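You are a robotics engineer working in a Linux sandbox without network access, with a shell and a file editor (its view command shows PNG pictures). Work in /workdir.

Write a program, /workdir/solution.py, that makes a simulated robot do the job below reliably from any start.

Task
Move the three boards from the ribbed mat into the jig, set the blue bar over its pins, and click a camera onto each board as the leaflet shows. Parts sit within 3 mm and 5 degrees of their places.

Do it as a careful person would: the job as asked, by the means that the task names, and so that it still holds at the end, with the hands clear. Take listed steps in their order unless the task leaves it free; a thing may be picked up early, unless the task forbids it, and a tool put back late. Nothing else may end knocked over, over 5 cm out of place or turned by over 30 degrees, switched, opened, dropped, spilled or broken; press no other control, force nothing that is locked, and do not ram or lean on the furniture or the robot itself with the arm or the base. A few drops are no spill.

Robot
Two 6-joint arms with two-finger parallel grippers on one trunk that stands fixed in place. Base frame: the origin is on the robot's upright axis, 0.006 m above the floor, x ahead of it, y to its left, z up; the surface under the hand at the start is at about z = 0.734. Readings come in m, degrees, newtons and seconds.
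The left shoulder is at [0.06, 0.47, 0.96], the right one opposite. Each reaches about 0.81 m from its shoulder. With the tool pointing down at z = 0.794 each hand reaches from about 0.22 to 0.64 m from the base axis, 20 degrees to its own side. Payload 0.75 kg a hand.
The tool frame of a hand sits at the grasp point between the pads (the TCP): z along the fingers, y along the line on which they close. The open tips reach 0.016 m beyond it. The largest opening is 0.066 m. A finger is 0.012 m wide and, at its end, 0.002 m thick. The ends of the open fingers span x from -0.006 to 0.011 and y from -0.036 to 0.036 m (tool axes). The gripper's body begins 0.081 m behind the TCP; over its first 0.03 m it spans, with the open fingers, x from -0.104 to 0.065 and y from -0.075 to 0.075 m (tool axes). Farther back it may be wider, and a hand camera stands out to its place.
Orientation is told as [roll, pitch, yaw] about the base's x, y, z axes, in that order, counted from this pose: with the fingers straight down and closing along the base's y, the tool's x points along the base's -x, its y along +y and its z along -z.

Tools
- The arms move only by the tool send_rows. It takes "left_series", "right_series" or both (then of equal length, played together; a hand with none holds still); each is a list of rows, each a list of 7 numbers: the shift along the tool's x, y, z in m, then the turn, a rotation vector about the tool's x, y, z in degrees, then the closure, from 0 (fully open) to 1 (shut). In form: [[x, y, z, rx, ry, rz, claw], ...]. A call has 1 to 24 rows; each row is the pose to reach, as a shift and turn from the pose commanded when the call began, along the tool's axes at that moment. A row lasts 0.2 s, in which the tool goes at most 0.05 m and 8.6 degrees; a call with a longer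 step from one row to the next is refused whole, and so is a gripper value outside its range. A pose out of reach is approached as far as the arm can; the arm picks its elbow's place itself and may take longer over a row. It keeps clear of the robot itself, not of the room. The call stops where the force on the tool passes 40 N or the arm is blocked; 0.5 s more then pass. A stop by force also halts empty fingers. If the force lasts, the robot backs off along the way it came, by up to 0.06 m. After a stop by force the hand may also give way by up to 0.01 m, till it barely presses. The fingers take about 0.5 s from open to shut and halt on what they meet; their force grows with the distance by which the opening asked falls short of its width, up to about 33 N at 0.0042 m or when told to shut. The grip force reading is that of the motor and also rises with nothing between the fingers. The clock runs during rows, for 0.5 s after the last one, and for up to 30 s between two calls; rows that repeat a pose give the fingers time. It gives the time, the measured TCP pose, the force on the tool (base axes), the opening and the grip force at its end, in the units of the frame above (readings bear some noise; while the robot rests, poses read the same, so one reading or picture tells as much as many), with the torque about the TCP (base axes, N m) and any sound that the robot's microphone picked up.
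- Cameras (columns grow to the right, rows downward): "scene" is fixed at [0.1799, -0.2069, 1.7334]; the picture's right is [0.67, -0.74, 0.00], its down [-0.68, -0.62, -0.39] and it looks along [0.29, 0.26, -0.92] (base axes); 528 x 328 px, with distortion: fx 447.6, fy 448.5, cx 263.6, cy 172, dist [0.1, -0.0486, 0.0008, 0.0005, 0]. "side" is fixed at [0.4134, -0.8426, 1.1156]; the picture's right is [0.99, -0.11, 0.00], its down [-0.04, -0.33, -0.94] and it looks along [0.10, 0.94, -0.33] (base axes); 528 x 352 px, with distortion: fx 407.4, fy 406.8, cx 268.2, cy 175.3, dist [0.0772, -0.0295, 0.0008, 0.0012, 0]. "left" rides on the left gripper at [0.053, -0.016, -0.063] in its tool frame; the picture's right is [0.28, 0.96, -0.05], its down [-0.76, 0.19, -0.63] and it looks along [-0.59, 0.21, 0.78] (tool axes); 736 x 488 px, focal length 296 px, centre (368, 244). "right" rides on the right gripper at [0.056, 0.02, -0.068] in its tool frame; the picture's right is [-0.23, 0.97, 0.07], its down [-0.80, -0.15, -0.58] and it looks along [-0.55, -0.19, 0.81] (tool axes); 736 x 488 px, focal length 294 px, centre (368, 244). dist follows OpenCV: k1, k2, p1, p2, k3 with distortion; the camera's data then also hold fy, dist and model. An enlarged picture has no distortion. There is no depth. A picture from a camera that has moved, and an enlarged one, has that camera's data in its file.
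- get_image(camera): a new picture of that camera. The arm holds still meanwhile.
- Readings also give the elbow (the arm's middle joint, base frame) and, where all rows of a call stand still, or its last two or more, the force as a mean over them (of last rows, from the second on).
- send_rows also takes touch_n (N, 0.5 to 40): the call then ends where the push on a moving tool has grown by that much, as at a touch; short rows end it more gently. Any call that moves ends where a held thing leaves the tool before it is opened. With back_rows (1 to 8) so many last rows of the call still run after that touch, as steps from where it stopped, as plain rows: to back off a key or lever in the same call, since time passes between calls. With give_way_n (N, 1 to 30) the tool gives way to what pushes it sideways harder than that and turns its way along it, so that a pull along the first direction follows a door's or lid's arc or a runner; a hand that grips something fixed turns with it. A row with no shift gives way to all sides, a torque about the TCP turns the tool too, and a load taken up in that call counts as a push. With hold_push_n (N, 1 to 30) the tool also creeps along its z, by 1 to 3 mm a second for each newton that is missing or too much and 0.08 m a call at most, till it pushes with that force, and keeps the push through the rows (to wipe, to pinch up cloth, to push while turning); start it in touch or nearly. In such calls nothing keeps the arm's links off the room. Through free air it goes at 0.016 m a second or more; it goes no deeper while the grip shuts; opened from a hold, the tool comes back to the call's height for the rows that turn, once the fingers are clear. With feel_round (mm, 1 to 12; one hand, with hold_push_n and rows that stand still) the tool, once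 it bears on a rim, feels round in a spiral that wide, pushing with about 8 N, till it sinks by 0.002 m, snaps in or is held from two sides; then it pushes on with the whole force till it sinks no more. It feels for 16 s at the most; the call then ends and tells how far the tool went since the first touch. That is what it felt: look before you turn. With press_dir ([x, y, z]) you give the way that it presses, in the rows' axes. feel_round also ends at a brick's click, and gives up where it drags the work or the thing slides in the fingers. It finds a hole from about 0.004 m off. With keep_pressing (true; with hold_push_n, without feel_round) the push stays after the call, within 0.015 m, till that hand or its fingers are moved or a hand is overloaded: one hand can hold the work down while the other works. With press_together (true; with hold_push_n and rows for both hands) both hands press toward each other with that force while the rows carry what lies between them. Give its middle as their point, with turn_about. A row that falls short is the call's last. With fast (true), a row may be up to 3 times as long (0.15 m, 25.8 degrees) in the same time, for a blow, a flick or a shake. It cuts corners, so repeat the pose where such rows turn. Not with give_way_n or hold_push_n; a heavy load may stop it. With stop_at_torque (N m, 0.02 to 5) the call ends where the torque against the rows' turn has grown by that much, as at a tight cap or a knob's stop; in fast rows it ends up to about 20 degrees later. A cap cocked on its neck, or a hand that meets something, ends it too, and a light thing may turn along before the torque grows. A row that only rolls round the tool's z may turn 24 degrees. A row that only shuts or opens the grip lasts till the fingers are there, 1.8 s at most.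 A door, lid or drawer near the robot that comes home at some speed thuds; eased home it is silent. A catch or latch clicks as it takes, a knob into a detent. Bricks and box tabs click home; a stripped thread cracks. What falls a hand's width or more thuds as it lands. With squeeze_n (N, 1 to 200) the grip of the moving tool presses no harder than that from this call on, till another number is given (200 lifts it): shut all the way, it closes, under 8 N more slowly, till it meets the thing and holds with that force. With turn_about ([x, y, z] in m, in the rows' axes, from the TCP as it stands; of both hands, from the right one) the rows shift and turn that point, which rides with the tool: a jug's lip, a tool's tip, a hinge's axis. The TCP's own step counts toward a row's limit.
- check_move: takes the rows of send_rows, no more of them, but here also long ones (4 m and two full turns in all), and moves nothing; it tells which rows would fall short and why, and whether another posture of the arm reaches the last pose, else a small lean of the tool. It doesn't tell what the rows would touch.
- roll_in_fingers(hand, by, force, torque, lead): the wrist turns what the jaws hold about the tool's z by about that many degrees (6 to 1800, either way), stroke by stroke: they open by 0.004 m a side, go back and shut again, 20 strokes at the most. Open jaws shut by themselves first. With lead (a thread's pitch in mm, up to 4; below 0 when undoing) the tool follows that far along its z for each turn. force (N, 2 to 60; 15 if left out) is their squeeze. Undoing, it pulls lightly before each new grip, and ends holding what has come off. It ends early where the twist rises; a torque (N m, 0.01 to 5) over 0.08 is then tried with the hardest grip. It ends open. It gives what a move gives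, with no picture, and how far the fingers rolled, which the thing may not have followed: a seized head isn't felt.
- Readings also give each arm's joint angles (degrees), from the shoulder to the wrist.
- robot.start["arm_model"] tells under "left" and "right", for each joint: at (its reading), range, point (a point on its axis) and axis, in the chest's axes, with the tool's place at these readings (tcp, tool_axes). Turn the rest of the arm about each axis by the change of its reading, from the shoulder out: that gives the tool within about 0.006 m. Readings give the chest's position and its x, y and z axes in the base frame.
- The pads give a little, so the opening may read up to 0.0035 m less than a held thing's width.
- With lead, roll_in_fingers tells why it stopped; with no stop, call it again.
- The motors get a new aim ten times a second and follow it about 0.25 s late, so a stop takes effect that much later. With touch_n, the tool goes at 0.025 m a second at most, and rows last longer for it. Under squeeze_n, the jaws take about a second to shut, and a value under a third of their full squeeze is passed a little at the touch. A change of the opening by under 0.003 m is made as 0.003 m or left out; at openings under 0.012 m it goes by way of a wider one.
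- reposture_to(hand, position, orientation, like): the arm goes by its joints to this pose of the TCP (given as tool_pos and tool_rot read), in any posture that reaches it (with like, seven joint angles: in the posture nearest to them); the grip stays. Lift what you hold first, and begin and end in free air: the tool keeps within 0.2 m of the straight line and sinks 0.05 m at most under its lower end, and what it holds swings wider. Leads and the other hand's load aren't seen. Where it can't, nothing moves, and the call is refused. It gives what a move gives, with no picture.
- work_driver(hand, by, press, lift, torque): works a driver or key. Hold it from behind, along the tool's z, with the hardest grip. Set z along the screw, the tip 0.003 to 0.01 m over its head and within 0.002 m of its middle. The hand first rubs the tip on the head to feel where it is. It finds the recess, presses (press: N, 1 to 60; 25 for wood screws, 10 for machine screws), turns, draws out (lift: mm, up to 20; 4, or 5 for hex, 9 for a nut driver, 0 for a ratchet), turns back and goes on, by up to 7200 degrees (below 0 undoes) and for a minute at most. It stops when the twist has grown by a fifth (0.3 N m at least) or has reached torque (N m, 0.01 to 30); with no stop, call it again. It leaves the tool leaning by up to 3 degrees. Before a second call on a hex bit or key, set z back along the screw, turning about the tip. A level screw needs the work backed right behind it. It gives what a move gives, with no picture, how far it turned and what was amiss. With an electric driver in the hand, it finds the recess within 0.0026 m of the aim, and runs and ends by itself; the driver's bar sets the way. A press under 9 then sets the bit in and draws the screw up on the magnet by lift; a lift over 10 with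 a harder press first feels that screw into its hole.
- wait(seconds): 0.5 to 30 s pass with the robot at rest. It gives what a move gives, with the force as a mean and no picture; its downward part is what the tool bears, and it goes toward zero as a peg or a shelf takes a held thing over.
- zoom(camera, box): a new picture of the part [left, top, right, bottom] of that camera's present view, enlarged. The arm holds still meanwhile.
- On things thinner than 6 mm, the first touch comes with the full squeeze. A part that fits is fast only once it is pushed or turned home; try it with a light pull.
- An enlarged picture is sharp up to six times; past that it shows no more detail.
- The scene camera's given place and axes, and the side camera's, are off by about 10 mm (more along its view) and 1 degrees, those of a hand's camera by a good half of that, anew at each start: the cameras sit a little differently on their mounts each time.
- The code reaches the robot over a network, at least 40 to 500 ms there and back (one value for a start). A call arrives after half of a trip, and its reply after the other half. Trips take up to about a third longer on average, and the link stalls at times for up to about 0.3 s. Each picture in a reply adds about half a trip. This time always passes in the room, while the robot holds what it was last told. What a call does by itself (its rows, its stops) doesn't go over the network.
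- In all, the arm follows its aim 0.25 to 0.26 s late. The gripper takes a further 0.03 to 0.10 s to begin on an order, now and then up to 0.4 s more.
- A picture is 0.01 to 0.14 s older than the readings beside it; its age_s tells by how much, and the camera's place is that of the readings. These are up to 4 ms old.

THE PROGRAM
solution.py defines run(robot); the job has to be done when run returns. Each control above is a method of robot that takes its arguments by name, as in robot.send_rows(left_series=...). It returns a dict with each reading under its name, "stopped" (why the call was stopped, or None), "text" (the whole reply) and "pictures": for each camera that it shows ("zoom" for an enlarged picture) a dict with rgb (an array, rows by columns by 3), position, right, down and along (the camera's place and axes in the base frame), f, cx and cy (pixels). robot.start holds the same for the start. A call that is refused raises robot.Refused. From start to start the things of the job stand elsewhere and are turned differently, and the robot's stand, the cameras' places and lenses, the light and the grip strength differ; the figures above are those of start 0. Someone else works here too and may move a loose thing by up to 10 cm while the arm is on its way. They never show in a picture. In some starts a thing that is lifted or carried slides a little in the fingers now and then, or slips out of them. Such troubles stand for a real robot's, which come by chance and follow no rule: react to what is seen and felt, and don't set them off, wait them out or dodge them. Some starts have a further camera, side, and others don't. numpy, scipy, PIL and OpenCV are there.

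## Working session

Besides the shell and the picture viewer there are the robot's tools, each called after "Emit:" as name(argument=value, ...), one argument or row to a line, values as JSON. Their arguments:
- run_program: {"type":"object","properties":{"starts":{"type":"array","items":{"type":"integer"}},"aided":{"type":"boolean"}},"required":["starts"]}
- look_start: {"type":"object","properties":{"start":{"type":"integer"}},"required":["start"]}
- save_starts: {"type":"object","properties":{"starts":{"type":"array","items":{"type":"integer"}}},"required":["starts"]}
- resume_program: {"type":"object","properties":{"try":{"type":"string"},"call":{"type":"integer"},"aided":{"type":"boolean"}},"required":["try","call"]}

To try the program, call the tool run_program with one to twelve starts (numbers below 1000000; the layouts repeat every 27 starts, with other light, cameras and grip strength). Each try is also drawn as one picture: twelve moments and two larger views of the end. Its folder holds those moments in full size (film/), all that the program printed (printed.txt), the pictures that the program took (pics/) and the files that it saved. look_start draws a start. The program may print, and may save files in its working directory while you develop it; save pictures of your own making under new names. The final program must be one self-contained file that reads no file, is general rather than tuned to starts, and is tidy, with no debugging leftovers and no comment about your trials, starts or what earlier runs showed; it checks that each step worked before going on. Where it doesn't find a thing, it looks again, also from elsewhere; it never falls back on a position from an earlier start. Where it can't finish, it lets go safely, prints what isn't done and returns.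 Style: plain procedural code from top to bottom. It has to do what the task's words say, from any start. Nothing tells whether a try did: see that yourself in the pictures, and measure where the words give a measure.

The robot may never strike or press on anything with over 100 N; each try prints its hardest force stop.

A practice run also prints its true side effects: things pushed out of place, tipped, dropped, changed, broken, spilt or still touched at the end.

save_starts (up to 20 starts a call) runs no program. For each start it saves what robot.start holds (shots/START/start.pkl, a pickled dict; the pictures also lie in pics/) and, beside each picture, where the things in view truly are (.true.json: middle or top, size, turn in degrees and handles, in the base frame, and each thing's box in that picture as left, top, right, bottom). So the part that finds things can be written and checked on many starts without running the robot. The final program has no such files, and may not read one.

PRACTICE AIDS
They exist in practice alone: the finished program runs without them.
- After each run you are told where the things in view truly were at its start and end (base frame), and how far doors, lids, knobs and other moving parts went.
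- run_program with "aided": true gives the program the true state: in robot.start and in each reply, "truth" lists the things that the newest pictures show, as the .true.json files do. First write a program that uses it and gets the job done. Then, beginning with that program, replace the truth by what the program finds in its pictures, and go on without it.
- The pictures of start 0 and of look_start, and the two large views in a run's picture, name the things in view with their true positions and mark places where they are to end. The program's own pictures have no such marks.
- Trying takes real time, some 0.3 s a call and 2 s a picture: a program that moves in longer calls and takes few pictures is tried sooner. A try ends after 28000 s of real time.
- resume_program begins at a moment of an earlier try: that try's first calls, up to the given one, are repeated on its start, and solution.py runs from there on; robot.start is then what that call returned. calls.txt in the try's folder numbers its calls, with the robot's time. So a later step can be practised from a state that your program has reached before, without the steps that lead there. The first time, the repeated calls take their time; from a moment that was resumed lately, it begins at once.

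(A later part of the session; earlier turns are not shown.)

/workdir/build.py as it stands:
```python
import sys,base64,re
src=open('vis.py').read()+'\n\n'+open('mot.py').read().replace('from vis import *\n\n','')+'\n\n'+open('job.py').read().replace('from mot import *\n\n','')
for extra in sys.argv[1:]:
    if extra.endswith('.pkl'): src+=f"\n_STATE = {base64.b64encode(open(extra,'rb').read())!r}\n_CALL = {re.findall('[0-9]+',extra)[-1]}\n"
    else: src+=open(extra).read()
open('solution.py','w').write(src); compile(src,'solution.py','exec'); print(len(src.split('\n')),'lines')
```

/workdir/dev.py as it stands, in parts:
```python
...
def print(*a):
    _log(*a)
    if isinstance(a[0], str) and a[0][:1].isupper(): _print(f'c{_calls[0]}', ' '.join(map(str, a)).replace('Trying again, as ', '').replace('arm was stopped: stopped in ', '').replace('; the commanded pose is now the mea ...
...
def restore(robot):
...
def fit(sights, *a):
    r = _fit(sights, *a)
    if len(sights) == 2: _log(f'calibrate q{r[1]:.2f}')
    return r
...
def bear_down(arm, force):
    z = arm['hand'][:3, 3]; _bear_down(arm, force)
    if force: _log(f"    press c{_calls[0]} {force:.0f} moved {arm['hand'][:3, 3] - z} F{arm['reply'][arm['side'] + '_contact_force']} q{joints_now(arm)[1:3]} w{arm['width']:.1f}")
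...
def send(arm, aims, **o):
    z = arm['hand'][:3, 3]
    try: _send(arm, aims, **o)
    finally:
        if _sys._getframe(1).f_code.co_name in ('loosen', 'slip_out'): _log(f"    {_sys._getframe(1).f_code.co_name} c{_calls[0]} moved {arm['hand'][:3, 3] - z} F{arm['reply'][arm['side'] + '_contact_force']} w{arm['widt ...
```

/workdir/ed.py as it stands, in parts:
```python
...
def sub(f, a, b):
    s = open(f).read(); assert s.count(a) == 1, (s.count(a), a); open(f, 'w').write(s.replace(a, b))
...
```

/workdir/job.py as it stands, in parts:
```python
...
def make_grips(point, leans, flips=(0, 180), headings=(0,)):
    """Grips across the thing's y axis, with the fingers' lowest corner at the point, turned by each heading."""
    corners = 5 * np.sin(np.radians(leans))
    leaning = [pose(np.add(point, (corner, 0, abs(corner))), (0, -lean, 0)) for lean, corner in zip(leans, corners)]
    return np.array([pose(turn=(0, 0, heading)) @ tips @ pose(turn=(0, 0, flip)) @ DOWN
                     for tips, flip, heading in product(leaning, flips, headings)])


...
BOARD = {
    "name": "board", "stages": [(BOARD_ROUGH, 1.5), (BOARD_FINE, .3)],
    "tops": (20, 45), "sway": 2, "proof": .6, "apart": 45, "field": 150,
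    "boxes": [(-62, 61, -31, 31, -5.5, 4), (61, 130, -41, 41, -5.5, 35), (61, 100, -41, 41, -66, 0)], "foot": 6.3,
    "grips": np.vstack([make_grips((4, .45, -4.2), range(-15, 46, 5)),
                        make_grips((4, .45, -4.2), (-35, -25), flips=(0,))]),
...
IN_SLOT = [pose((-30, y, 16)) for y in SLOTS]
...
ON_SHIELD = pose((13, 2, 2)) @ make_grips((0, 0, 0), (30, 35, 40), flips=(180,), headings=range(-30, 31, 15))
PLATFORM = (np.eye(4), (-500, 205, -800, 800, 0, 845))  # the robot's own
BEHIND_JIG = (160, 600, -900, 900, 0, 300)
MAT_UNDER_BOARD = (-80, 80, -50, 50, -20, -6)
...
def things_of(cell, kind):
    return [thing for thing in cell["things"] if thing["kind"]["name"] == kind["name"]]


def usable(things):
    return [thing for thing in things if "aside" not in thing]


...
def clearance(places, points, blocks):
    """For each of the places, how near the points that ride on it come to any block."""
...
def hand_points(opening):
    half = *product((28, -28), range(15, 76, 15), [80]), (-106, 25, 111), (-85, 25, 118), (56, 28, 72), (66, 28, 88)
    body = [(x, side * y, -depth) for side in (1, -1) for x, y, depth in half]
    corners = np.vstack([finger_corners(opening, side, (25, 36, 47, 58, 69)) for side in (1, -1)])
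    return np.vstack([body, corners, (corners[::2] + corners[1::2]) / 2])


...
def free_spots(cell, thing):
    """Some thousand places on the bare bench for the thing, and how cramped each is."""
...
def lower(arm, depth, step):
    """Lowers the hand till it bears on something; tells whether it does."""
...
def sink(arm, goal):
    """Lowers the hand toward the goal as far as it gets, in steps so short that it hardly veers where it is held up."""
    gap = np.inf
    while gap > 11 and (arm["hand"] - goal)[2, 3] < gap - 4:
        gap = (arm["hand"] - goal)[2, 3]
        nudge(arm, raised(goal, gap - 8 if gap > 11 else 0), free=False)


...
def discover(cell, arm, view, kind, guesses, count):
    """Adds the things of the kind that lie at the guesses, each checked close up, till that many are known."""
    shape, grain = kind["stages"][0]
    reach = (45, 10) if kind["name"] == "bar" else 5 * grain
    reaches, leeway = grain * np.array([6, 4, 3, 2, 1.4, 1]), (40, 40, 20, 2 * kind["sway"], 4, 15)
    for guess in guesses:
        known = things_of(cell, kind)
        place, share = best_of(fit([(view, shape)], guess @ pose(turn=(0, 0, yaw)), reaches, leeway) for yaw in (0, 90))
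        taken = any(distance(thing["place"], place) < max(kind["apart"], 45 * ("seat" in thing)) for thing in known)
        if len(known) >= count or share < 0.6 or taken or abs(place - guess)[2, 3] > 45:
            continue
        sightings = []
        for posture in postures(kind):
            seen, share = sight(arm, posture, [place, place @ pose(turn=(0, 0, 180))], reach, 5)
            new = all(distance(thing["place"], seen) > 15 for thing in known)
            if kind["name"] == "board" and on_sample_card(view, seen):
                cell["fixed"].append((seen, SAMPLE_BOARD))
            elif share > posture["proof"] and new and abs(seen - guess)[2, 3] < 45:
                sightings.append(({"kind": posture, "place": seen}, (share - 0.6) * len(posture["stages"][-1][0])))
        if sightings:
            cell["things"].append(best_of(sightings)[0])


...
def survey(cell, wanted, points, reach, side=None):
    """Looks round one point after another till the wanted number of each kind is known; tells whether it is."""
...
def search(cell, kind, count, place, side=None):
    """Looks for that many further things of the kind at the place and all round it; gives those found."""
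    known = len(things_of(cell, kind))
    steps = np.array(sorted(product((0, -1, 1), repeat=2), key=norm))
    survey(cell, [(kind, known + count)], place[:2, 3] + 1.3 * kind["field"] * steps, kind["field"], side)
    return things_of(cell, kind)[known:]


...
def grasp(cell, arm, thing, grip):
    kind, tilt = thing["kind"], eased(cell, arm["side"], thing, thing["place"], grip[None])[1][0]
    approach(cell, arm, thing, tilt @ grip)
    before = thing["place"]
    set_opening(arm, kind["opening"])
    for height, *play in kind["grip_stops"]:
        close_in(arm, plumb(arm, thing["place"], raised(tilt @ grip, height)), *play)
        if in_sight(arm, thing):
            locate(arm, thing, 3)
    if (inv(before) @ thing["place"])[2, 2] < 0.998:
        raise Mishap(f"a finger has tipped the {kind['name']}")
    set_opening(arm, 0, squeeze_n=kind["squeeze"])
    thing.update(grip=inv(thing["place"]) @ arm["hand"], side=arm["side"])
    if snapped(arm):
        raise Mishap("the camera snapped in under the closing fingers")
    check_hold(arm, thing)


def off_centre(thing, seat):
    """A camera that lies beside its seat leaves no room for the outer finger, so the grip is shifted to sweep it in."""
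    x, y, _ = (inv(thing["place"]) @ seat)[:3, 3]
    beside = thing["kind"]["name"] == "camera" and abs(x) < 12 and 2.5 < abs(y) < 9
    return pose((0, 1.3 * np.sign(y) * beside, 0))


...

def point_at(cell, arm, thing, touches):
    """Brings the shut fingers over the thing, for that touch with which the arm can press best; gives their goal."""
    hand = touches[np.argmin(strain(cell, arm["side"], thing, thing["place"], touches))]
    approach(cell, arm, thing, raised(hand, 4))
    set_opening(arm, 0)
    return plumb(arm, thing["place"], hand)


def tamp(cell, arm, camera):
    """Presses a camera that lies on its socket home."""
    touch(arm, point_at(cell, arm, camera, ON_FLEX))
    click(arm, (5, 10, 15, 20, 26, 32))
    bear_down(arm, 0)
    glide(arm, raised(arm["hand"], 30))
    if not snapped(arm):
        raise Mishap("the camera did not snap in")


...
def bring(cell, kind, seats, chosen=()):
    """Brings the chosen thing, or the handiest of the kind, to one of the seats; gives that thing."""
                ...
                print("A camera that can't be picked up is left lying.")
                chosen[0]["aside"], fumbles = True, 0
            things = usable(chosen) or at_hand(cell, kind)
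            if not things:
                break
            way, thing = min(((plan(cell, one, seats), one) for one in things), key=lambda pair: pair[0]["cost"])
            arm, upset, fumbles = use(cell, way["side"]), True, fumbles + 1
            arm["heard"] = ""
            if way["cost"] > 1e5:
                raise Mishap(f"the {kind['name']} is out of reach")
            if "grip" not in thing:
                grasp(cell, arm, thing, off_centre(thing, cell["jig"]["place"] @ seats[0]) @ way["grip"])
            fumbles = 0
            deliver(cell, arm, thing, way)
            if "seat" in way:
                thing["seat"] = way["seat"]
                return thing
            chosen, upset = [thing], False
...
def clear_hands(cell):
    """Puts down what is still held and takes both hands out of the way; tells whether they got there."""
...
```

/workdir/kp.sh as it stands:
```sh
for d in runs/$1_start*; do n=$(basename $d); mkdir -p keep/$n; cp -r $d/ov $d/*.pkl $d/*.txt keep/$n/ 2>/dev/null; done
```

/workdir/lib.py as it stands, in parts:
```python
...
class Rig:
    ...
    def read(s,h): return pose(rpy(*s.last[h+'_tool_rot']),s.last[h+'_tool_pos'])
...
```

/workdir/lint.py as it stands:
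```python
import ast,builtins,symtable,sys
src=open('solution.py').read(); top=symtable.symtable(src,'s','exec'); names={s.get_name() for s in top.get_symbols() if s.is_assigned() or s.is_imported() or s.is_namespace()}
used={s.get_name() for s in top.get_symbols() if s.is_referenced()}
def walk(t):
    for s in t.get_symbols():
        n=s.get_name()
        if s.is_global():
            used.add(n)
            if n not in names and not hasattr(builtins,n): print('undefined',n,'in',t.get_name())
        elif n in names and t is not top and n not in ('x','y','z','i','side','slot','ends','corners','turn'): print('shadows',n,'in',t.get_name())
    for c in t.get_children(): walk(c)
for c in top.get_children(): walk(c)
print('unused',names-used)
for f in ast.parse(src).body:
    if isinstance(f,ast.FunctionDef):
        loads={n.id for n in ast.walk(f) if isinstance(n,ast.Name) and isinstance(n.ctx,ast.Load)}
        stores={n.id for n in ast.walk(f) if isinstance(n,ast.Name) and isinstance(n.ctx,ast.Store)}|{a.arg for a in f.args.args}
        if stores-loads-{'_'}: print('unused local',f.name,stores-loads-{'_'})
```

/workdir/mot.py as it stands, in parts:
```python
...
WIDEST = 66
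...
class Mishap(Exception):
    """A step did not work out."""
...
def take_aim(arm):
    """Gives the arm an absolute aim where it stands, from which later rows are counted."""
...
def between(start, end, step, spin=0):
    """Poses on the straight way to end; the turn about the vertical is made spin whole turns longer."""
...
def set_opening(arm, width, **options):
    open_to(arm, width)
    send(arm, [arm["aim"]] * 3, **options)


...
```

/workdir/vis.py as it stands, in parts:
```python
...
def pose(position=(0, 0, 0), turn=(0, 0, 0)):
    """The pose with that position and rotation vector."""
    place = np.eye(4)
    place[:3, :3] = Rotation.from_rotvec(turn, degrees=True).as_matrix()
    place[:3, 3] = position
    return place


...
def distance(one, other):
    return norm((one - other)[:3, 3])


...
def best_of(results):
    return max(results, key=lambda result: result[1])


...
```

```bash
cd /workdir && ls keep | tail -20; ls runs | tail -30; cat brief.sh; cat lg.sh; cat x_work.py; sh brief.sh 124_start1030 | head -70
```

```text
105_start220
105_start224
105_start229
105_start231
121_start231
124_start1012
124_start1013
124_start1014
124_start1015
124_start1022
124_start1023
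124_start1025
124_start1030
124_start1041
124_start1050
124_start1068
124_start1077
back
search
tilt
117_start213
118_start1000
118_start1001
118_start1002
118_start1003
118_start1004
118_start1005
118_start1006
118_start1007
118_start1008
118_start1009
118_start1010
118_start1011
119_start213
120_start231
121_start231
122_start231
123_start1003
124_start1012
124_start1013
124_start1014
124_start1015
124_start1022
124_start1023
124_start1025
124_start1030
124_start1041
124_start1050
124_start1068
124_start1077
grep -E "^(plan|Trying|Giving|Not done|Done|check|tilt|==|The hands|Traceback)|!!" keep/$1/log.txt | cut -c1-150
awk -v a=$2 -v b=$3 '{ if (match($0, / c[0-9]+ /)) c = substr($0, RSTART + 2, RLENGTH - 3) + 0; if (c >= a && c <= b) print }' keep/$1/log.txt | cut -c1-160


def _run(robot):
    cell = restore(robot)
    for a in cell["arms"].values(): take_aim(a)
    undone = ["board 1", "board 2", "board 3", "the bar", "camera 1", "camera 2", "camera 3"]
    try:
        work(cell, undone)
    except Mishap as mishap:
        print("Giving up, as", mishap)
    clear_hands(cell)
    print("Not done: " + ", ".join(undone) if undone else "Done.")
== state 34 board cpu 11
plan board [515.  230.3 762.2] cost 1.1 left lean 15 flip 
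plan board [476.7 332.4 752.3] cost 4.2 left lean 10 flip 
plan board [454.3 423.4 757.1] cost 1.6 left lean 15 flip 
== state 47 set_in cpu 11
tilt [0. 0. 0.] gripforce 29.5 corner [ 0.4  0.5 -4. ]
check board [-0.7 -0.1  0.2] [-0.1 -0.1 -0.1]
== state 80 board cpu 17
plan board [476.7 332.4 752.3] cost 11.9 left lean 35 flip 
plan board [454.3 423.4 757.1] cost 8.8 left lean 35 flip 
== state 95 set_in cpu 18
tilt [0. 0. 0.] gripforce 30.5 corner [ 3.8  0.5 -4.8]
check board [-0.2 -0.5  0.1] [-0.1 -0.  -0.2]
== state 130 board cpu 27
plan board [476.7 332.4 752.3] cost 26.9 left lean -15 normal ('spot', [290.0, -120.0, 751.0], 100)
plan board [ 291.4 -117.7  758.2] cost 4.9 right lean 25 flip 
Trying again, as the board was not seen where it was expected
plan board [ 206.7 -150.3  748.3] cost 22609.1 right lean -35 normal ('spot', [390.0, -300.0, 751.0], -60)
Trying again, as the hand did not get to its goal
plan board [ 210.8 -148.4  749.4] cost 8734.8 right lean -35 normal ('spot', [390.0, -300.0, 751.0], -70)
Trying again, as the hand did not get to its goal
plan board [557.9 116.  785.5] cost 19.4 left lean 40 flip ('spot', [290.0, -165.0, 751.0], -90)
plan board [ 289.6 -167.   767.6] cost 4.1 right lean 25 flip 
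== state 359 set_in cpu 126
Trying again, as the jig was not seen where it was expected
plan board [ 567.6 -150.   904.6] cost 8.9 right lean 24 flip 
== state 366 set_in cpu 133
Trying again, as the jig was not seen where it was expected
plan board [531.5 -73.6 883.3] cost 13.9 right lean 25 flip 
== state 378 set_in cpu 150
Trying again, as the jig was not seen where it was expected
plan board [470.9 -72.9 906.9] cost 13.9 right lean 25 flip ('spot', [400.0, -300.0, 751.0], -70)
plan board [ 397.8 -298.7  746.4] cost 1.6 right lean 15 flip 
== state 408 set_in cpu 165
Trying again, as the jig was not seen where it was expected
plan board [480.4 -74.  910.4] cost 7.0 right lean 16 flip 
== state 415 set_in cpu 170
tilt [0. 0. 0.] gripforce 30.3 corner [ 0.3  0.5 -4.2]
check board [-0.8 -0.9  0.1] [-0.  -0.1 -0.1]
== state 446 bar cpu 183
plan bar [337.6  56.9 778.2] cost 0.5 left lean -10 normal 
== state 463 set_in cpu 184
Trying again, as the jig was not seen where it was expected
plan bar [498.1  15.7 861.6] cost 6.3 left lean -11 normal 
== state 473 set_in cpu 194
Trying again, as the jig was not seen where it was expected
plan bar [495.2  19.  859.5] cost 8.7 left lean -11 normal ('spot', [380.0, -60.0, 762.0], 90)
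plan bar [382.8 -57.9 764.9] cost 0.6 left lean -10 normal 
== state 507 set_in cpu 203
Trying again, as the jig was not seen where it was expected
plan bar [456.4  18.7 887.8] cost 6.4 left lean -9 normal 
== state 513 set_in cpu 209
Trying again, as the jig was not seen where it was expected
plan bar [496.9  17.6 863.5] cost 12.4 left lean -9 normal 
== state 522 set_in cpu 217
Trying again, as the jig was not seen where it was expected
plan bar [455.1  57.1 888.6] cost 12.7 left lean -9 normal ('spot', [380.0, 60.0, 762.0], 100)
plan bar [381.4  60.3 763.9] cost 0.6 left lean -10 normal 
== state 551 set_in cpu 227
Trying again, as the jig was not seen where it was expected
plan bar [454.5  18.5 889.9] cost 6.4 left lean -10 normal 
== state 557 set_in cpu 232
Trying again, as the jig was not seen where it was expected
plan bar [495.9  18.5 860.9] cost 12.4 left lean -10 normal 
== state 566 set_in cpu 236
Trying again, as the jig was not seen where it was expected
plan bar [457.4  57.5 890.1] cost 16.7 left lean -11 normal ('spot', [380.0, -60.0, 762.0], 90)
plan bar [383.9 -58.1 765.2] cost 0.6 left lean -10 normal 
== state 596 set_in cpu 246
Trying again, as the jig was not seen where it was expected
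```

```bash
cd /workdir && cat vis.py | sed -n 1,400p | awk 'NR<40 || NR>150'
```

```text
"""Puts three terminal boards into the jig, sets the bar over its pins and clicks a camera onto each board.

All things are found and measured by fitting their edges in pictures of the hand cameras. The arms are soft and read
their poses some millimetres wrong, so each thing is steered to its seat by what the carrying hand itself sees.
A step that does not work out raises Mishap; the thing is then looked for anew and the step is tried again.
Lengths are in mm and angles in degrees; a pose or place is a 4x4 matrix.
"""
from itertools import product

import cv2
import numpy as np
from numpy.linalg import inv, norm
from scipy.spatial.transform import Rotation

# ---------------------------------------------------------------- poses


def pose(position=(0, 0, 0), turn=(0, 0, 0)):
    """The pose with that position and rotation vector."""
    place = np.eye(4)
    place[:3, :3] = Rotation.from_rotvec(turn, degrees=True).as_matrix()
    place[:3, 3] = position
    return place


def from_axes(axes, position):
    return pose(1000 * np.array(position), Rotation.from_matrix(np.transpose(axes)).as_rotvec(degrees=True))


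def raised(place, height):
    return pose((0, 0, height)) @ place


def turn_of(place):
    return Rotation.from_matrix(place[:3, :3]).as_rotvec(degrees=True)


def yaw_of(place):
    return np.degrees(np.arctan2(place[1, 0], place[0, 0]))
    [bar_face(5.7)] + [patch(x - 15, x + 15, -10.8, -6, -2, DARK, 1, foot=-14, sides=(0, 1, 3)) for x in SLOTS])
BAR_BACK_EDGES = np.vstack([BAR_EDGES] + [patch(x - 15, x + 15, -6, 6, 5, DARK, 1, foot=0) for x in SLOTS])
REST_EDGES = patch(-48, 48, -52, 52, 0, LIGHT, 4)
SAMPLE_CARD_EDGES = patch(-95, 69, -38, 46, -3, YELLOW, 3)

# ---------------------------------------------------------------- finding shapes in pictures
# A view is a picture with its camera's pose and lens; "open" marks the pixels that nothing known hides.

NARROWING = np.array([3, 2, 1.4, 1, 1])


def make_view(picture):
    return {"pose": from_axes([picture["right"], picture["down"], picture["along"]], picture["position"]),
            "f": picture["f"], "centre": np.array([picture["cx"], picture["cy"]]) - 0.5,
            "rgb": cv2.GaussianBlur(picture["rgb"].astype(np.float32), (0, 0), 0.7),
            "open": np.ones(picture["rgb"].shape[:2], np.uint8)}


def pixels(view, local):
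    """Pixels of points given in the camera's axes."""
    return local[..., :2] / np.maximum(local[..., 2:], 1) * view["f"] + view["centre"]


def sample(image, at):
    at = at.astype(np.float32)
    return cv2.remap(image, at[..., 0], at[..., 1], cv2.INTER_LINEAR)


def count_shown(view, place, edges):
    return sample(view["open"], pixels(view, apply(inv(view["pose"]) @ place, edges[None, :, :3]))).sum()


def silhouette(shape, eye):
    """Edge points as seen from eye: a side that faces it shows its foot."""
    points = shape[:, :3].copy()
    facing = np.cross(eye - points, shape[:, 3:6])[:, 2] > 0
    points[facing, 2] = shape[facing, 6]
    return points


def in_linear_light(strips):
    """Undoes the camera's gamma, by which blur makes the bright, narrow bar look wider and thus nearer."""
    level = strips.mean((1, 2), keepdims=True) + 10
    return level / 2.2 * (strips / level) ** 2.2


def match_edges(view, shape, place, reach):
    """Looks across each edge of the shape for the step in colour that belongs to it."""
    to_camera = inv(view["pose"]) @ place
    points = silhouette(shape, inv(to_camera)[:3, 3])
    local = apply(to_camera, points)
    at = pixels(view, local)
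    shown = (sample(view["open"], at[None])[0] > 0) & (local[:, 2] > 10)
    points, local, at, shape = points[shown], local[shown], at[shown], shape[shown]
    if not shown.any():
        return points, at, at, np.zeros(0, bool)
    along = pixels(view, local + 0.1 * shape[:, 3:6] @ to_camera[:3, :3].T) - at
    along /= norm(along, axis=1, keepdims=True)
    across = np.c_[along[:, 1], -along[:, 0]]
    span = int(np.clip(reach * view["f"] / np.median(local[:, 2]), 2, 40)) + 2
    steps = np.arange(-span, span + 1)
    crossings = at[:, None] + steps[:, None] * across[:, None]
    strip = sum(sample(view["rgb"], crossings + k * along[:, None]) for k in (-1, 0, 1)) / 3
    if np.mean(shape[:, 7] == ROYAL) > 0.25:
        strip = in_linear_light(strip)
    rise = np.einsum("nsc,nc->ns", strip[:, 2:] - strip[:, :-2], TINTS[shape[:, 7].astype(int)])
    before, here, after = rise[:, :-2], rise[:, 1:-1], rise[:, 2:]
    merit = np.sqrt(here * ((here >= before) & (here > after) & (here > 7))) * np.exp(-(steps[2:-2] / span) ** 2)
    best = np.arange(len(at)), merit.argmax(1)
    offset = steps[2:-2][best[1]] + (before - after)[best] / np.minimum(2 * (before - 2 * here + after)[best], -1e-6)
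    return points, at + offset[:, None] * across, across, merit[best] > 0


def fit(sights, guess, reaches, leeway=(15, 15, 15, 3, 3, 10), place=None, least=0):
    """The pose at which the shapes lie on their edges in the views, and the share of the edges that was found.

    The share is of those in sight, or of the least expected. The leeway tells how far the guess may be off.
    """
    place = guess if place is None else place
    stiffness = 1 / np.square(leeway)
    for reach in reaches:
        matches = [match_edges(view, shape, place, reach) for view, shape in sights]
        for _ in range(3):
            drift = inv(guess) @ place
            normal, pull, hits = np.diag(stiffness), stiffness * np.r_[drift[:3, 3], turn_of(drift)], []
            for (view, _), (points, edge, across, found) in zip(sights, matches):
                to_camera = inv(view["pose"]) @ place
                local = apply(to_camera, points)
                scale = view["f"] / local[:, 2]
                error = ((pixels(view, local) - edge) * across).sum(1)
                inward = -(across * local[:, :2]).sum(1) / local[:, 2]
                slope = scale[:, None] * np.c_[across, inward] @ to_camera[:3, :3]
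                slope = np.c_[slope, np.radians(np.cross(points, slope))]
                spread = np.maximum(0.6, reach * scale / 2.5)
                weight = found / (1 + (error / spread) ** 2) ** 2 / (2 * spread) ** 2
                normal += slope.T @ (slope * weight[:, None])
                pull += slope.T @ (weight * error)
                hits += list(found & (abs(error) < np.maximum(1, reach * scale / 2)))
            change = -np.linalg.solve(normal, pull)
            place = place @ pose(change[:3], change[3:])
    return place, np.sum(hits) / max(len(hits), least, 60)


def best_of(results):
    return max(results, key=lambda result: result[1])


def top_view(view, frame, half, grain):
    """The picture laid on the plane z = 0 of frame: rows run along y, columns along x."""
    xs, ys = (np.arange(-n, n + 1) * grain for n in np.ceil(np.divide(half, grain)))
    local = apply(inv(view["pose"]) @ frame, np.stack(np.broadcast_arrays(xs, ys[:, None], 0), -1))
    at = pixels(view, local)
    blur = 0.4 * grain * view["f"] / norm(view["pose"][:3, 3] - frame[:3, 3])
    shown = cv2.erode(sample(view["open"], at) * (local[..., 2] > 10), np.ones((5, 5)))
    return sample(cv2.GaussianBlur(view["rgb"], (0, 0), blur), at), shown


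def scan(view, shape, guess, reach, twist, grain, count=1):
    """The likeliest poses of the shape in its plane, within reach and twist of the guess."""
    eye = apply(inv(guess), view["pose"][:3, 3])
    rim = int(norm(shape[:, :3], axis=1).max() * 1.2 / grain) + 2
    turns = np.linspace(-twist, twist, 2 * int(twist * rim / 150) + 3)
    image, shown = top_view(view, guess, np.ones(2) * reach + rim * grain, grain)
    image = cv2.GaussianBlur(image, (0, 0), 1)
    angles = np.arange(16) * np.pi / 8
    answer = {}
    for tint in np.unique(shape[:, 7]):
        down, right = np.gradient(image @ TINTS[int(tint)])
        gain = shown / (np.hypot(down, right) + 1 + image.mean(2) / 25)
        answer[tint] = [((right * np.cos(a) + down * np.sin(a)) * gain).astype(np.float32) for a in angles]
    size = np.subtract(shown.shape, 2 * rim)
    best, best_turn = np.full(size, -1e9, np.float32), np.zeros(size)
    for turn in turns:
        turned = pose(turn=(0, 0, turn))
        points = silhouette(shape, apply(inv(turned), eye))
        points = apply(turned, [points, points + shape[:, 3:6]])
        points, onward = eye + (points - eye) * eye[2] / (eye[2] - points[..., 2:])
        cells = np.clip(np.round(points[:, :2] / grain).astype(int) + rim, 0, 2 * rim)
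        facing = np.round(np.arctan2((onward - points)[:, 0], (points - onward)[:, 1]) * 8 / np.pi).astype(int) % 16
        score = np.zeros(size, np.float32)
        for (x, y), way, tint in zip(cells, facing, shape[:, 7]):
            score += answer[tint][way][y:y + size[0], x:x + size[1]]
        best_turn[score > best] = turn
        best = np.maximum(best, score)
    best -= np.float32(0.06 * best.max() * norm(np.indices(size).T / size - 0.5, axis=2).T)
    places = []
    for _ in range(count):
        y, x = np.unravel_index(best.argmax(), size)
        shift = grain * np.array([x - size[1] // 2, y - size[0] // 2, 0])
        places.append(guess @ pose(shift, (0, 0, best_turn[y, x])))
        cv2.circle(best, (int(x), int(y)), rim // 2, -1e9, -1)
    return places


def yellow(rgb):
    red, green, blue = np.moveaxis(rgb, -1, 0)
    return (blue < 0.58 * green) & (red > 0.9 * green) & (red < 1.24 * green)


def tumbled_boards(view, bench):
    """Poses for boards that lie askew: any yellow ring may be a coin cell's, with the white keypad some way from it."""
    angles = list(product(range(-50, 51, 10), range(-48, 25, 6), range(0, 360, 3)))
    turns = Rotation.from_euler("xyz", angles, degrees=True)
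    square, coin = patch(-1, 1, -1, 1, 0, LIGHT, .3)[:, :3], np.array([46.5, 16.5, 3])
    rims = [(square * (16 + out, 30 + out, 1) - (44.8, 0, 0) - coin) @ turns.inv().as_matrix() for out in (-3, 3)]
    rings, whiteness, places = cv2.dilate(np.uint8(yellow(view["rgb"])), np.ones((5, 5))), view["rgb"].min(2), []
    for ring in cv2.findContours(rings, cv2.RETR_EXTERNAL, cv2.CHAIN_APPROX_NONE)[0]:
        (middle, radius), fits = cv2.minEnclosingCircle(ring), []
        for blur in (1.5, 2.5, 3.5, 4.5):
            centre = apply(view["pose"], np.r_[middle - view["centre"], view["f"]] * 12.2 / max(radius - blur, 1))
            if -20 < centre[2] - bench < 140:
                inside, outside = (sample(whiteness, pixels(view, apply(inv(view["pose"]), centre + rim)))
                                   for rim in rims)
                for turn in turns[np.argsort((outside - inside).clip(-60).sum(1))[:4]].as_rotvec(degrees=True):
                    fits.append(fit([(view, BOARD_ROUGH)], pose(centre, turn) @ pose(-coin), (6, 4.5, 3, 2, 1.5)))
        places += [place for place, _ in sorted(fits, key=lambda result: result[1])[-2:]]
    return places


def shape_from(eye, edges, kind):
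    """The edges, with the outlines of the kind's posts, as far as none of its covers hides them from eye."""
    shape = np.vstack([edges] + [outline(post, eye, SKY, 3) for post in kind.get("posts", ())])
    for frame, box in kind.get("covers", ()):
        start, ends = apply(inv(frame), eye), apply(inv(frame), silhouette(shape, eye))
        crossings = (np.reshape(box, (3, 2)).T[:, None] - start) / (ends - start)
        entering, leaving = crossings.min(0).max(1), crossings.max(0).min(1)
        shape = shape[(entering > leaving) | (leaving > 0.999)]
    return shape


def jog(view, kind, place, share):
    """A poor fit may rest on part of the edges only, so it is tried anew, turned and moved about those."""
    eye = apply(inv(place), view["pose"][:3, 3])
    stages = [(shape_from(eye, edges, kind), grain) for edges, grain in kind["stages"]]
    least, leeway = count_shown(view, place, stages[-1][0]), (15, 15, 10, kind["sway"], 3, 5)
    while 0.1 < share < 0.65:
        points, _, _, found = match_edges(view, stages[-1][0], place, 2 * stages[-1][1])
        pivot, results = points[found].sum(0) / max(found.sum(), 1), []
        for sign, (shift, *turn) in product((1, -1), np.diag([0.05, 2 * kind["sway"], 4, 4])):
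            trial = start = place @ pose(pivot + sign * shift * (eye - pivot), sign * np.array(turn)) @ pose(-pivot)
            for shape, grain in stages:
                trial, merit = fit([(view, shape)], start, grain * NARROWING, leeway, trial, least)
            results.append((trial, merit))
        if best_of(results)[1] < share + 0.025:
            break
        place, share = best_of(results)
    return place, share


def home_in(view, kind, guesses, reach, twist):
    """Scans and fits ever finer shapes round one guess after another; gives the best pose and its share of edges."""
    along, across = np.ones(2) * reach
    stages = [stage for stage in kind["stages"][:-1] if along > 2.5 * stage[1]] + kind["stages"][-1:]
    leeway = (along, across, min(along / 3, 10), kind["sway"], 2, twist)
    results, merits = [], []
    for guess in guesses:
        place, near = guess, (reach, twist)
        for stage, (edges, grain) in enumerate(stages):
            shape = shape_from(apply(inv(place), view["pose"][:3, 3]), edges, kind)
            place = scan(view, shape, place, *near, grain)[0]
            prior = prior if stage else place
            least = count_shown(view, guesses[0], shape) if along <= 5 else 0
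            place, share = fit([(view, shape)], prior, grain * NARROWING, leeway, place, least)
            near = (2 * grain, 2)
        results.append(jog(view, kind, place, share))
        strays = [norm((inv(start) @ results[-1][0])[:3, 3] / (along, across, along)) for start in (guess, guesses[0])]
        merits.append(results[-1][1] - 0.02 * strays[0] - 0.02 * min(strays[1], 3))
        if max(merits) > 0.83 - 0.05 * min(len(results), 3):
            break
    return results[np.argmax(merits)]
```

```bash
cd /workdir && sh lg.sh 124_start1030 140 215 | head -80; ls keep/124_start1030 | head -40; sed -n 140,200p runs/124_start1030/calls.txt | cut -c1-120
```

```text
    nudge c141 [ 0.5  0.  -9.7] miss [ 0.9 -0.3  0.4] spare [36.1] F[-1.2, 1.1, 1.3] w65.9
  #55 c142 board grasp r3 q0.93 d[-0.4 -0.9  0.1] [-0.  0.  0.]
  #56 c144 board check_hold r(5, 1.2) q0.92 d[-0.4 -0.5  0.1] [ 0.4  0.2 -0.1]
    nudge c151 [ 0.  0. -5.] miss [0.3 0.2 1.9] spare [11.3] F[-2.4, 5.8, 2.6] w59.9
    nudge c152 [-0.3 -0.2 -5. ] miss [0.4 0.1 3.6] spare [11.2] F[-2.1, 7.2, 4.2] w59.9
plan board [ 291.4 -117.7  758.2] cost 4.9 right lean 25 flip 
  #57 c161 board approach r32 q0.82 d[ 6.4 -6.7 -7.3] [-1.3 -1.  -9.7]
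  #58 c163 board approach r8 q0.06 d[-3.7  8.2 -0.5] [-0.2  0.4  0. ]
Trying again, as the board was not seen where it was expected
  #59 c169 board discover r7.5 q0.87 d[-0.1 -0.   0. ] [ 0.6 -0.9  0.2]
plan board [ 206.7 -150.3  748.3] cost 22609.1 right lean -35 normal ('spot', [390.0, -300.0, 751.0], -60)
  #60 c171 board approach r32 q0.73 d[-7.5 -5.7 -5.9] [-0.8 -0.1 -0.3]
  #61 c173 board approach r8 q0.83 d[-1.2 -0.6  0.3] [-0.3  0.   0. ]
  #62 c175 board approach r4 q0.84 d[ 0.5 -0.2  0.1] [ 0.  -0.2 -0. ]
    nudge c176 [ -6.4 -11.1 -53.8] miss [ 4.6  8.5 43.3] spare [59.1] F[-2.3, -2.6, 0.5] w65.9
Trying again, as the hand did not get to its goal
  #63 c184 board discover r7.5 q0.11 d[-0.9 -0.7  0.3] [0.1 0.4 0.8]
  #64 c187 board discover r7.5 q0.22 d[ 2.5 -7.5  4.4] [  0.3  -0.1 180. ]
  #65 c192 board discover r7.5 q0.17 d[-1.7  1.5  0.3] [-0.  -0.2  0.2]
  #66 c193 board discover r7.5 q0.16 d[-2.1 -0.3 -0. ] [-0.5 -0.8  0.4]
  #67 c194 board discover r7.5 q0.06 d[ 0.4 -1.1  0.3] [-0.3 -0.1 -1.1]
  #68 c209 board discover r7.5 q0.83 d[ 12.   -7.  -14.7] [ 3.2 -2.8  2.4]
  #69 c210 board discover r7.5 q0.40 d[ 0.3 -0.2 -0.8] [-0.5  0.1 -0.1]
  #70 c211 board discover r7.5 q0.25 d[-5.6  3.  -1. ] [ -1.8  -0.  179.9]
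  #71 c214 board discover r7.5 q0.80 d[ 34.3 -11.8 -26.6] [ 1.6 -2.7  1.5]
calls.txt
log.txt
moves.pkl
ov
printed.txt
state130.pkl
state34.pkl
state359.pkl
state366.pkl
state378.pkl
state408.pkl
state415.pkl
state446.pkl
state463.pkl
state47.pkl
state473.pkl
state507.pkl
state513.pkl
state522.pkl
state551.pkl
state557.pkl
state566.pkl
state596.pkl
state602.pkl
state611.pkl
state616.pkl
state645.pkl
state655.pkl
state660.pkl
state665.pkl
state670.pkl
state701.pkl
state711.pkl
state716.pkl
state721.pkl
state726.pkl
state755.pkl
state765.pkl
state80.pkl
state95.pkl
140 278.4 s send_rows
141 282.0 s send_rows
142 282.2 s zoom
143 284.0 s send_rows
144 284.2 s zoom
145 290.1 s send_rows
146 291.4 s send_rows
147 297.0 s send_rows
148 302.2 s send_rows
149 307.7 s send_rows
150 311.3 s send_rows
151 313.8 s send_rows
152 316.0 s send_rows
153 318.2 s send_rows
154 319.7 s send_rows
155 322.6 s send_rows
156 326.2 s send_rows
157 331.8 s send_rows
158 332.7 s send_rows
159 338.3 s send_rows
160 340.1 s send_rows
161 340.3 s zoom
162 343.9 s send_rows
163 344.2 s zoom
164 349.8 s send_rows
165 350.8 s reposture_to
166 356.4 s send_rows
167 358.3 s send_rows
168 358.6 s zoom
169 359.2 s zoom
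170 369.6 s send_rows
171 369.8 s zoom
172 372.8 s send_rows
173 373.0 s zoom
174 375.3 s send_rows
175 375.5 s zoom
176 379.0 s send_rows
177 384.6 s send_rows
178 385.5 s send_rows
179 386.5 s reposture_to
180 389.5 s send_rows
181 389.8 s zoom
182 393.1 s send_rows
183 393.4 s zoom
184 395.3 s zoom
185 399.2 s send_rows
186 399.5 s zoom
187 400.5 s zoom
188 404.8 s send_rows
189 405.1 s zoom
190 409.7 s send_rows
191 409.9 s zoom
192 410.6 s zoom
193 411.6 s zoom
194 412.5 s zoom
195 417.4 s send_rows
196 417.6 s zoom
197 421.4 s send_rows
198 421.6 s zoom
199 427.0 s send_rows
200 427.3 s zoom
```

```bash
cd /workdir && sed -n 40,52p vis.py && cat ed.py && cat > e1.py <<'EOF'
from ed import sub, fn
sub('job.py', '''def usable(things):''', '''def doubles(cell, thing, apart):
    """Tells whether the thing is but another sighting of a known one; seated ones are given a wide berth."""
    return any(distance(other["place"], thing["place"]) < max(apart, 45 * ("seat" in other))
               for other in things_of(cell, thing["kind"]) if other is not thing)


def usable(things):''')
sub('job.py', '''        known = things_of(cell, kind)
        place, share = best_of(fit([(view, shape)], guess @ pose(turn=(0, 0, yaw)), reaches, leeway) for yaw in (0, 90))
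        taken = any(distance(thing["place"], place) < max(kind["apart"], 45 * ("seat" in thing)) for thing in known)
        if len(known) >= count or share < 0.6 or taken or abs(place - guess)[2, 3] > 45:
''', '''        place, share = best_of(fit([(view, shape)], guess @ pose(turn=(0, 0, yaw)), reaches, leeway) for yaw in (0, 90))
        taken = doubles(cell, {"kind": kind, "place": place}, kind["apart"])
        if len(things_of(cell, kind)) >= count or share < 0.6 or taken or abs(place - guess)[2, 3] > 45:
''')
sub('job.py', '''            new = all(distance(thing["place"], seen) > 15 for thing in known)
''', '''            thing = {"kind": posture, "place": seen}
''')
sub('job.py', '''            elif share > posture["proof"] and new and abs(seen - guess)[2, 3] < 45:
                sightings.append(({"kind": posture, "place": seen}, (share - 0.6) * len(posture["stages"][-1][0])))
''', '''            elif share > posture["proof"] and not doubles(cell, thing, 15) and abs(seen - guess)[2, 3] < 45:
                sightings.append((thing, (share - 0.6) * len(posture["stages"][-1][0])))
''')
sub('job.py', '''    before = thing["place"]
    set_opening(arm, kind["opening"])
''', '''    if doubles(cell, thing, 0):
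        raise Mishap(f"that {kind['name']} is seated already")
    before = thing["place"]
    set_opening(arm, kind["opening"])
''')
sub('job.py', '''    steps = np.array(sorted(product((0, -1, 1), repeat=2), key=norm))
    survey(cell, [(kind, known + count)], place[:2, 3] + 1.3 * kind["field"] * steps, kind["field"], side)
''', '''    points = place[:2, 3] + 1.3 * kind["field"] * np.array(sorted(product((0, -1, 1), repeat=2), key=norm))
    survey(cell, [(kind, known + count)], np.maximum(points, (PAST_PLATFORM, -np.inf)), kind["field"], side)
''')
sub('job.py', '''BEHIND_JIG =''', '''PAST_PLATFORM = 270  # from here on it hides nothing from a hand that looks down
BEHIND_JIG =''')
sub('job.py', '''PLATFORM = (np.eye(4)''', '''ON_TOP = pose((0, 0, 3)) @ make_grips((0, 0, 0), (0, 15, 30), headings=range(0, 360, 20))
PLATFORM = (np.eye(4)''')
# point_at moves up to the taking section
src = open('job.py').read()
a = src.index('def point_at('); b = src.index('def tamp(')
point_at = src[a:b]
src = src[:a] + src[b:]
src = src.replace('def off_centre(', point_at + '''def drag_out(cell, arm, thing):
    """Draws a thing that lies too near the robot's platform to be gripped into the open, under the finger tips."""
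    spots, cramped = free_spots(cell, thing)
    ways = (spots - thing["place"])[:, :2]
    shift = pose((*ways[np.argmin(cramped + norm(ways * (5, 0, 0, .05), axis=(1, 2))), :, 3], 0))
    sink(arm, point_at(cell, arm, thing, ON_TOP))
    lower(arm, 15, 5)
    bear_down(arm, 5)
    send(arm, between(arm["aim"], shift @ arm["aim"], 5))
    thing["place"] = shift @ thing["place"]


def off_centre(''', 1)
open('job.py', 'w').write(src)
sub('job.py', '''            if way["cost"] > 1e5:
''', '''            if "grip" not in thing and clearance(thing["place"] @ [way["grip"]], hand_points(WIDEST), [PLATFORM]) < 0:
                drag_out(cell, arm, thing)
                continue
            if way["cost"] > 1e5:
''')
EOF
python e1.py && cat > x_drag.py <<'EOF'


def _run(robot):
    cell = restore(robot)
    for a in cell["arms"].values(): take_aim(a)
    for t in things_of(cell, BOARD):
        if 'seat' not in t: t['place'] = pose((291, -118, 752), (0, 0, 100)); t['relays'] = 1
    undone = ["board 1", "board 2", "board 3", "the bar", "camera 1", "camera 2", "camera 3"]
    boards = [t for t in things_of(cell, BOARD) if 'seat' in t]
    try:
        bring(cell, BOARD, [IN_SLOT[2]])
    except Mishap as mishap:
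        print("Giving up, as", mishap)
    clear_hands(cell)
EOF
python build.py && python lint.py; python build.py dev.py keep/124_start1030/state130.pkl x_drag.py
```

```text
def apply(place, points):
    return np.asarray(points, float) @ place[:3, :3].T + place[:3, 3]


def distance(one, other):
    return norm((one - other)[:3, 3])


def corners_of(box):
    """The corners of a box given as x0, x1, y0, y1, z0, z1."""
    return np.array(list(product(box[:2], box[2:4], box[4:])))
import re
def sub(f, a, b):
    s = open(f).read(); assert s.count(a) == 1, (s.count(a), a); open(f, 'w').write(s.replace(a, b))
def fn(f, name, new):
    s = open(f).read(); m = re.search(r'^def ' + name + r'\(.*?(?=\n\n\n|\Z)', s, re.S | re.M); assert m, name
    open(f, 'w').write(s[:m.start()] + new.strip('\n') + ('\n' if m.end() == len(s) else '') + s[m.end():])
1575 lines
unused {'run'}
1733 lines
```

Emit:
resume_program(
  try="124_start1030",
  call=165,
)

```text
start 1030: the program ran to its end; ended at 635 s after 119 calls; force stops 0; side effects: none; picture: runs/125_start1030/film.png
truly, at the start (base frame, m): terminal board middle [0.461, 0.45, 0.763], turned 119.0 degrees; terminal board middle [0.493, 0.359, 0.763], turned 114.0 degrees; terminal board middle [0.524, 0.255, 0.763], turned -44.0 degrees; hold-down bar middle [0.333, 0.098, 0.752], turned -89.0 degrees; scanner camera module middle [0.544, -0.205, 0.761], turned 42.0 degrees; scanner camera module middle [0.53, -0.25, 0.761], turned -111.0 degrees; scanner camera module middle [0.596, -0.218, 0.761], turned -117.0 degrees; scanner camera module middle [0.578, -0.261, 0.761], turned 63.0 degrees; module rest middle [0.563, -0.233, 0.751], turned -108.0 degrees; second receipt printer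 middle [0.405, 0.322, 0.768], turned to -12.9 degrees (shut 0.0, open 40.0); first receipt printer middle [0.376, 0.405, 0.768], turned to -12.9 degrees (shut 0.0, open 40.0); third receipt printer middle [0.589, 0.323, 0.775], turned to 0.0 degrees (shut 0.0, open 40.0); ribbed foam mat middle [0.525, 0.366, 0.75], turned -78.0 degrees
truly, at the end (base frame, m): terminal board middle [0.546, 0.015, 0.767], turned -84.0 degrees; terminal board middle [0.556, -0.076, 0.767], turned -84.0 degrees; terminal board middle [0.536, 0.107, 0.767], turned -84.0 degrees; hold-down bar middle [0.333, 0.098, 0.752], turned -89.0 degrees; scanner camera module middle [0.544, -0.205, 0.761], turned 42.0 degrees; scanner camera module middle [0.53, -0.25, 0.761], turned -111.0 degrees; scanner camera module middle [0.596, -0.218, 0.761], turned -117.0 degrees; scanner camera module middle [0.578, -0.261, 0.761], turned 63.0 degrees; ribbed foam mat middle [0.525, 0.366, 0.75], turned -78.0 degrees; module rest middle [0.563, -0.233, 0.751], turned -108.0 degrees
truly, parts that move: second receipt printer turns from 0 (shut) to 40 (open) degrees: -12.9 at the start, -85 to 4.4 on the way, -0 at the end; first receipt printer turns from 0 (shut) to 40 (open) degrees: -12.9 at the start, -85 to 1.1 on the way, -0 at the end; third receipt printer turns from 0 (shut) to 40 (open) degrees: 0 at the start, -85 to 0.3 on the way, -0 at the end
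c135 the board was not seen where it was expected
real 236 cpu 37
```

```bash
cd /workdir && sh kp.sh 125; grep -v "^    nudge" keep/125_start1030/log.txt | cut -c1-170 | head -60
```

```text
== state 133 board cpu 1
plan board [ 291. -118.  752.] cost 4.8 right lean 25 flip 
  #1 c135 board approach r32 q0.12 d[17.2 10.4 -1.9] [ -5.1   0.1 -10. ]
Trying again, as the board was not seen where it was expected
  #2 c141 board discover r7.5 q0.33 d[-1.6  0.7  0.4] [0.2 0.2 0.5]
  #3 c142 board discover r7.5 q0.32 d[-1.7  0.7 -0.3] [-0.2  0.   0.6]
  #4 c149 board discover r7.5 q0.75 d[-0.1 -0.1 -0.1] [ 0.6 -0.5  0.3]
plan board [ 206.3 -150.7  748.8] cost 25429.6 right lean -35 normal ('spot', [390.0, -300.0, 751.0], -60)
  #5 c151 board approach r32 q0.79 d[ -5.9 -12.2  -2.8] [-1.3  0.4 -1. ]
  #6 c153 board approach r8 q0.87 d[-1.4 -1.3 -0.2] [-0.4  0.2 -0.1]
  #7 c155 board approach r4 q0.90 d[-1.1 -0.   0.1] [-0.1  0.  -0. ]
  #8 c157 board approach r2 q0.91 d[-0.4 -0.4 -0.1] [-0.  0.  0.]
    press c162 5 moved [-0. -0.  0.] F[2.5, -0.2, 12.2] q[ 42.3 103.3] w0.0
  #9 c170 board discover r7.5 q0.90 d[-0.  -0.1 -0.2] [ 0.  -0.1  0.2]
plan board [ 240.6 -183.4  753.4] cost 496.4 right lean -35 normal ('spot', [390.0, -300.0, 751.0], -60)
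  #10 c173 board approach r32 q0.83 d[-10.9   0.2  -6.3] [-1.2  0.8 -1.2]
  #11 c175 board approach r8 q0.89 d[-1.9 -0.1  0.2] [-0.3  0.3  0.1]
  #12 c177 board approach r4 q0.87 d[-1.3  0.6  0.1] [-0.1  0.1 -0. ]
  #13 c179 board approach r2 q0.85 d[-0.2 -0.  -0. ] [-0.1 -0.  -0.1]
    press c184 5 moved [-0.  0.  0.] F[2.3, 0.1, 11.1] q[ 40.6 105.6] w0.0
  #14 c192 board discover r7.5 q0.92 d[-0.  -0.1  0.2] [-0.3 -0.2  0.3]
plan board [ 284.  -235.6  752.4] cost 7.5 right lean 25 flip 
  #15 c195 board approach r32 q0.83 d[-18.4  -1.7  -1.8] [-0.1  1.3 -1.5]
  #16 c197 board approach r8 q0.90 d[-4.4  1.9 -1.5] [-0.1  1.2  0.1]
  #17 c199 board approach r4 q0.92 d[-1.5  0.8 -0.6] [-0.   0.5  0. ]
  #18 c201 board approach r2 q0.93 d[-0.   0.5 -0.2] [0.  0.1 0. ]
  #19 c204 board grasp r3 q0.93 d[-0.8  0.6 -0.4] [0.1 0.2 0. ]
  #20 c206 board check_hold r(5, 1.2) q0.92 d[ 0.4 -0.5 -0. ] [-2.2  0.   0.5]
== state 206 set_in cpu 27
  #21 c212 board check_hold r(5, 1.2) q0.93 d[-0.  -0.5  0. ] [-2.2  0.3  0.5]
  #22 c213 jig bring_over r32 q0.67 d[ 5.6 11.2 20.5] [ 9.2 -5.9 -4.7]
bring_over board [ 11.4 -80.6 115.2] [-8.7 -7.9  5.5]
  #23 c216 board check_hold r(5, 1.2) q0.92 d[ 0.  -0.5 -0. ] [-2.3  0.2  0.5]
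  #24 c217 jig bring_over r14 q0.76 d[-6.5 -2.6 -4.9] [0.2 0.5 0.3]
bring_over board [28.2 -2.2 48.3] [ -0.5 -14.7  -0.3]
  #25 c219 board check_hold r(5, 1.2) q0.91 d[ 0.  -0.5 -0. ] [-2.2 -0.3  0.5]
  #26 c220 jig bring_over r8 q0.74 d[ 4.6 -3.   1.1] [-0.3 -0.5 -1. ]
bring_over board [-3.4  0.2 22.5] [0.5 0.3 0.9]
tilt [0. 0. 0.] gripforce 29.9 corner [ 2.7  0.6 -3.7]
  #27 c223 board check_hold r(5, 1.2) q0.91 d[ 0.  -0.5 -0. ] [-2.1 -0.   0.5]
  #28 c224 jig hover r2 q0.76 d[-0.9 -0.4  0.1] [ 0.1 -0.1  0.1]
hover board [-0.7 -1.5 10.6] [ 0.4 -0.3 -0.2]
  #29 c233 board check_hold r(5, 1.2) q0.91 d[ 0.  -0.5  0. ] [-2.2 -0.   0.5]
  #30 c234 jig hover r2 q0.74 d[-0.1 -0.3  0.3] [ 0.   0.1 -0. ]
hover board [ 0.2 -0.4  4.8] [ 0.6 -0.5  0. ]
    press c237 7 moved [-0.1 -0.4 -2.1] F[-0.6, 1.2, 13.5] q[64.6 51.9] w59.9
    rattle c238 2.0 moved [-0.6 -0.6 -0.2]
  #31 c239 board check_hold r(5, 1.2) q0.92 d[-0.  -0.5  0.3] [-2.5  0.7  0.4]
  #32 c240 jig press_home r3 q0.72 d[-0.2 -0.2 -0.8] [ 0.1  0.1 -0. ]
press_home board [-0.4 -0.8  0.2] [ 0.1 -0.1  0.2]
  #33 c245 board on_seat r16 q0.87 d[1.2 1.5 0.9] [-0.1 -0.2  0.1]
  #34 c246 jig on_seat r16 q0.72 d[1.1 1.6 0.6] [-0.1 -0.1  0.1]
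check board [ 0.1 -0.   0.1] [ 0.1 -0.   0. ]
```

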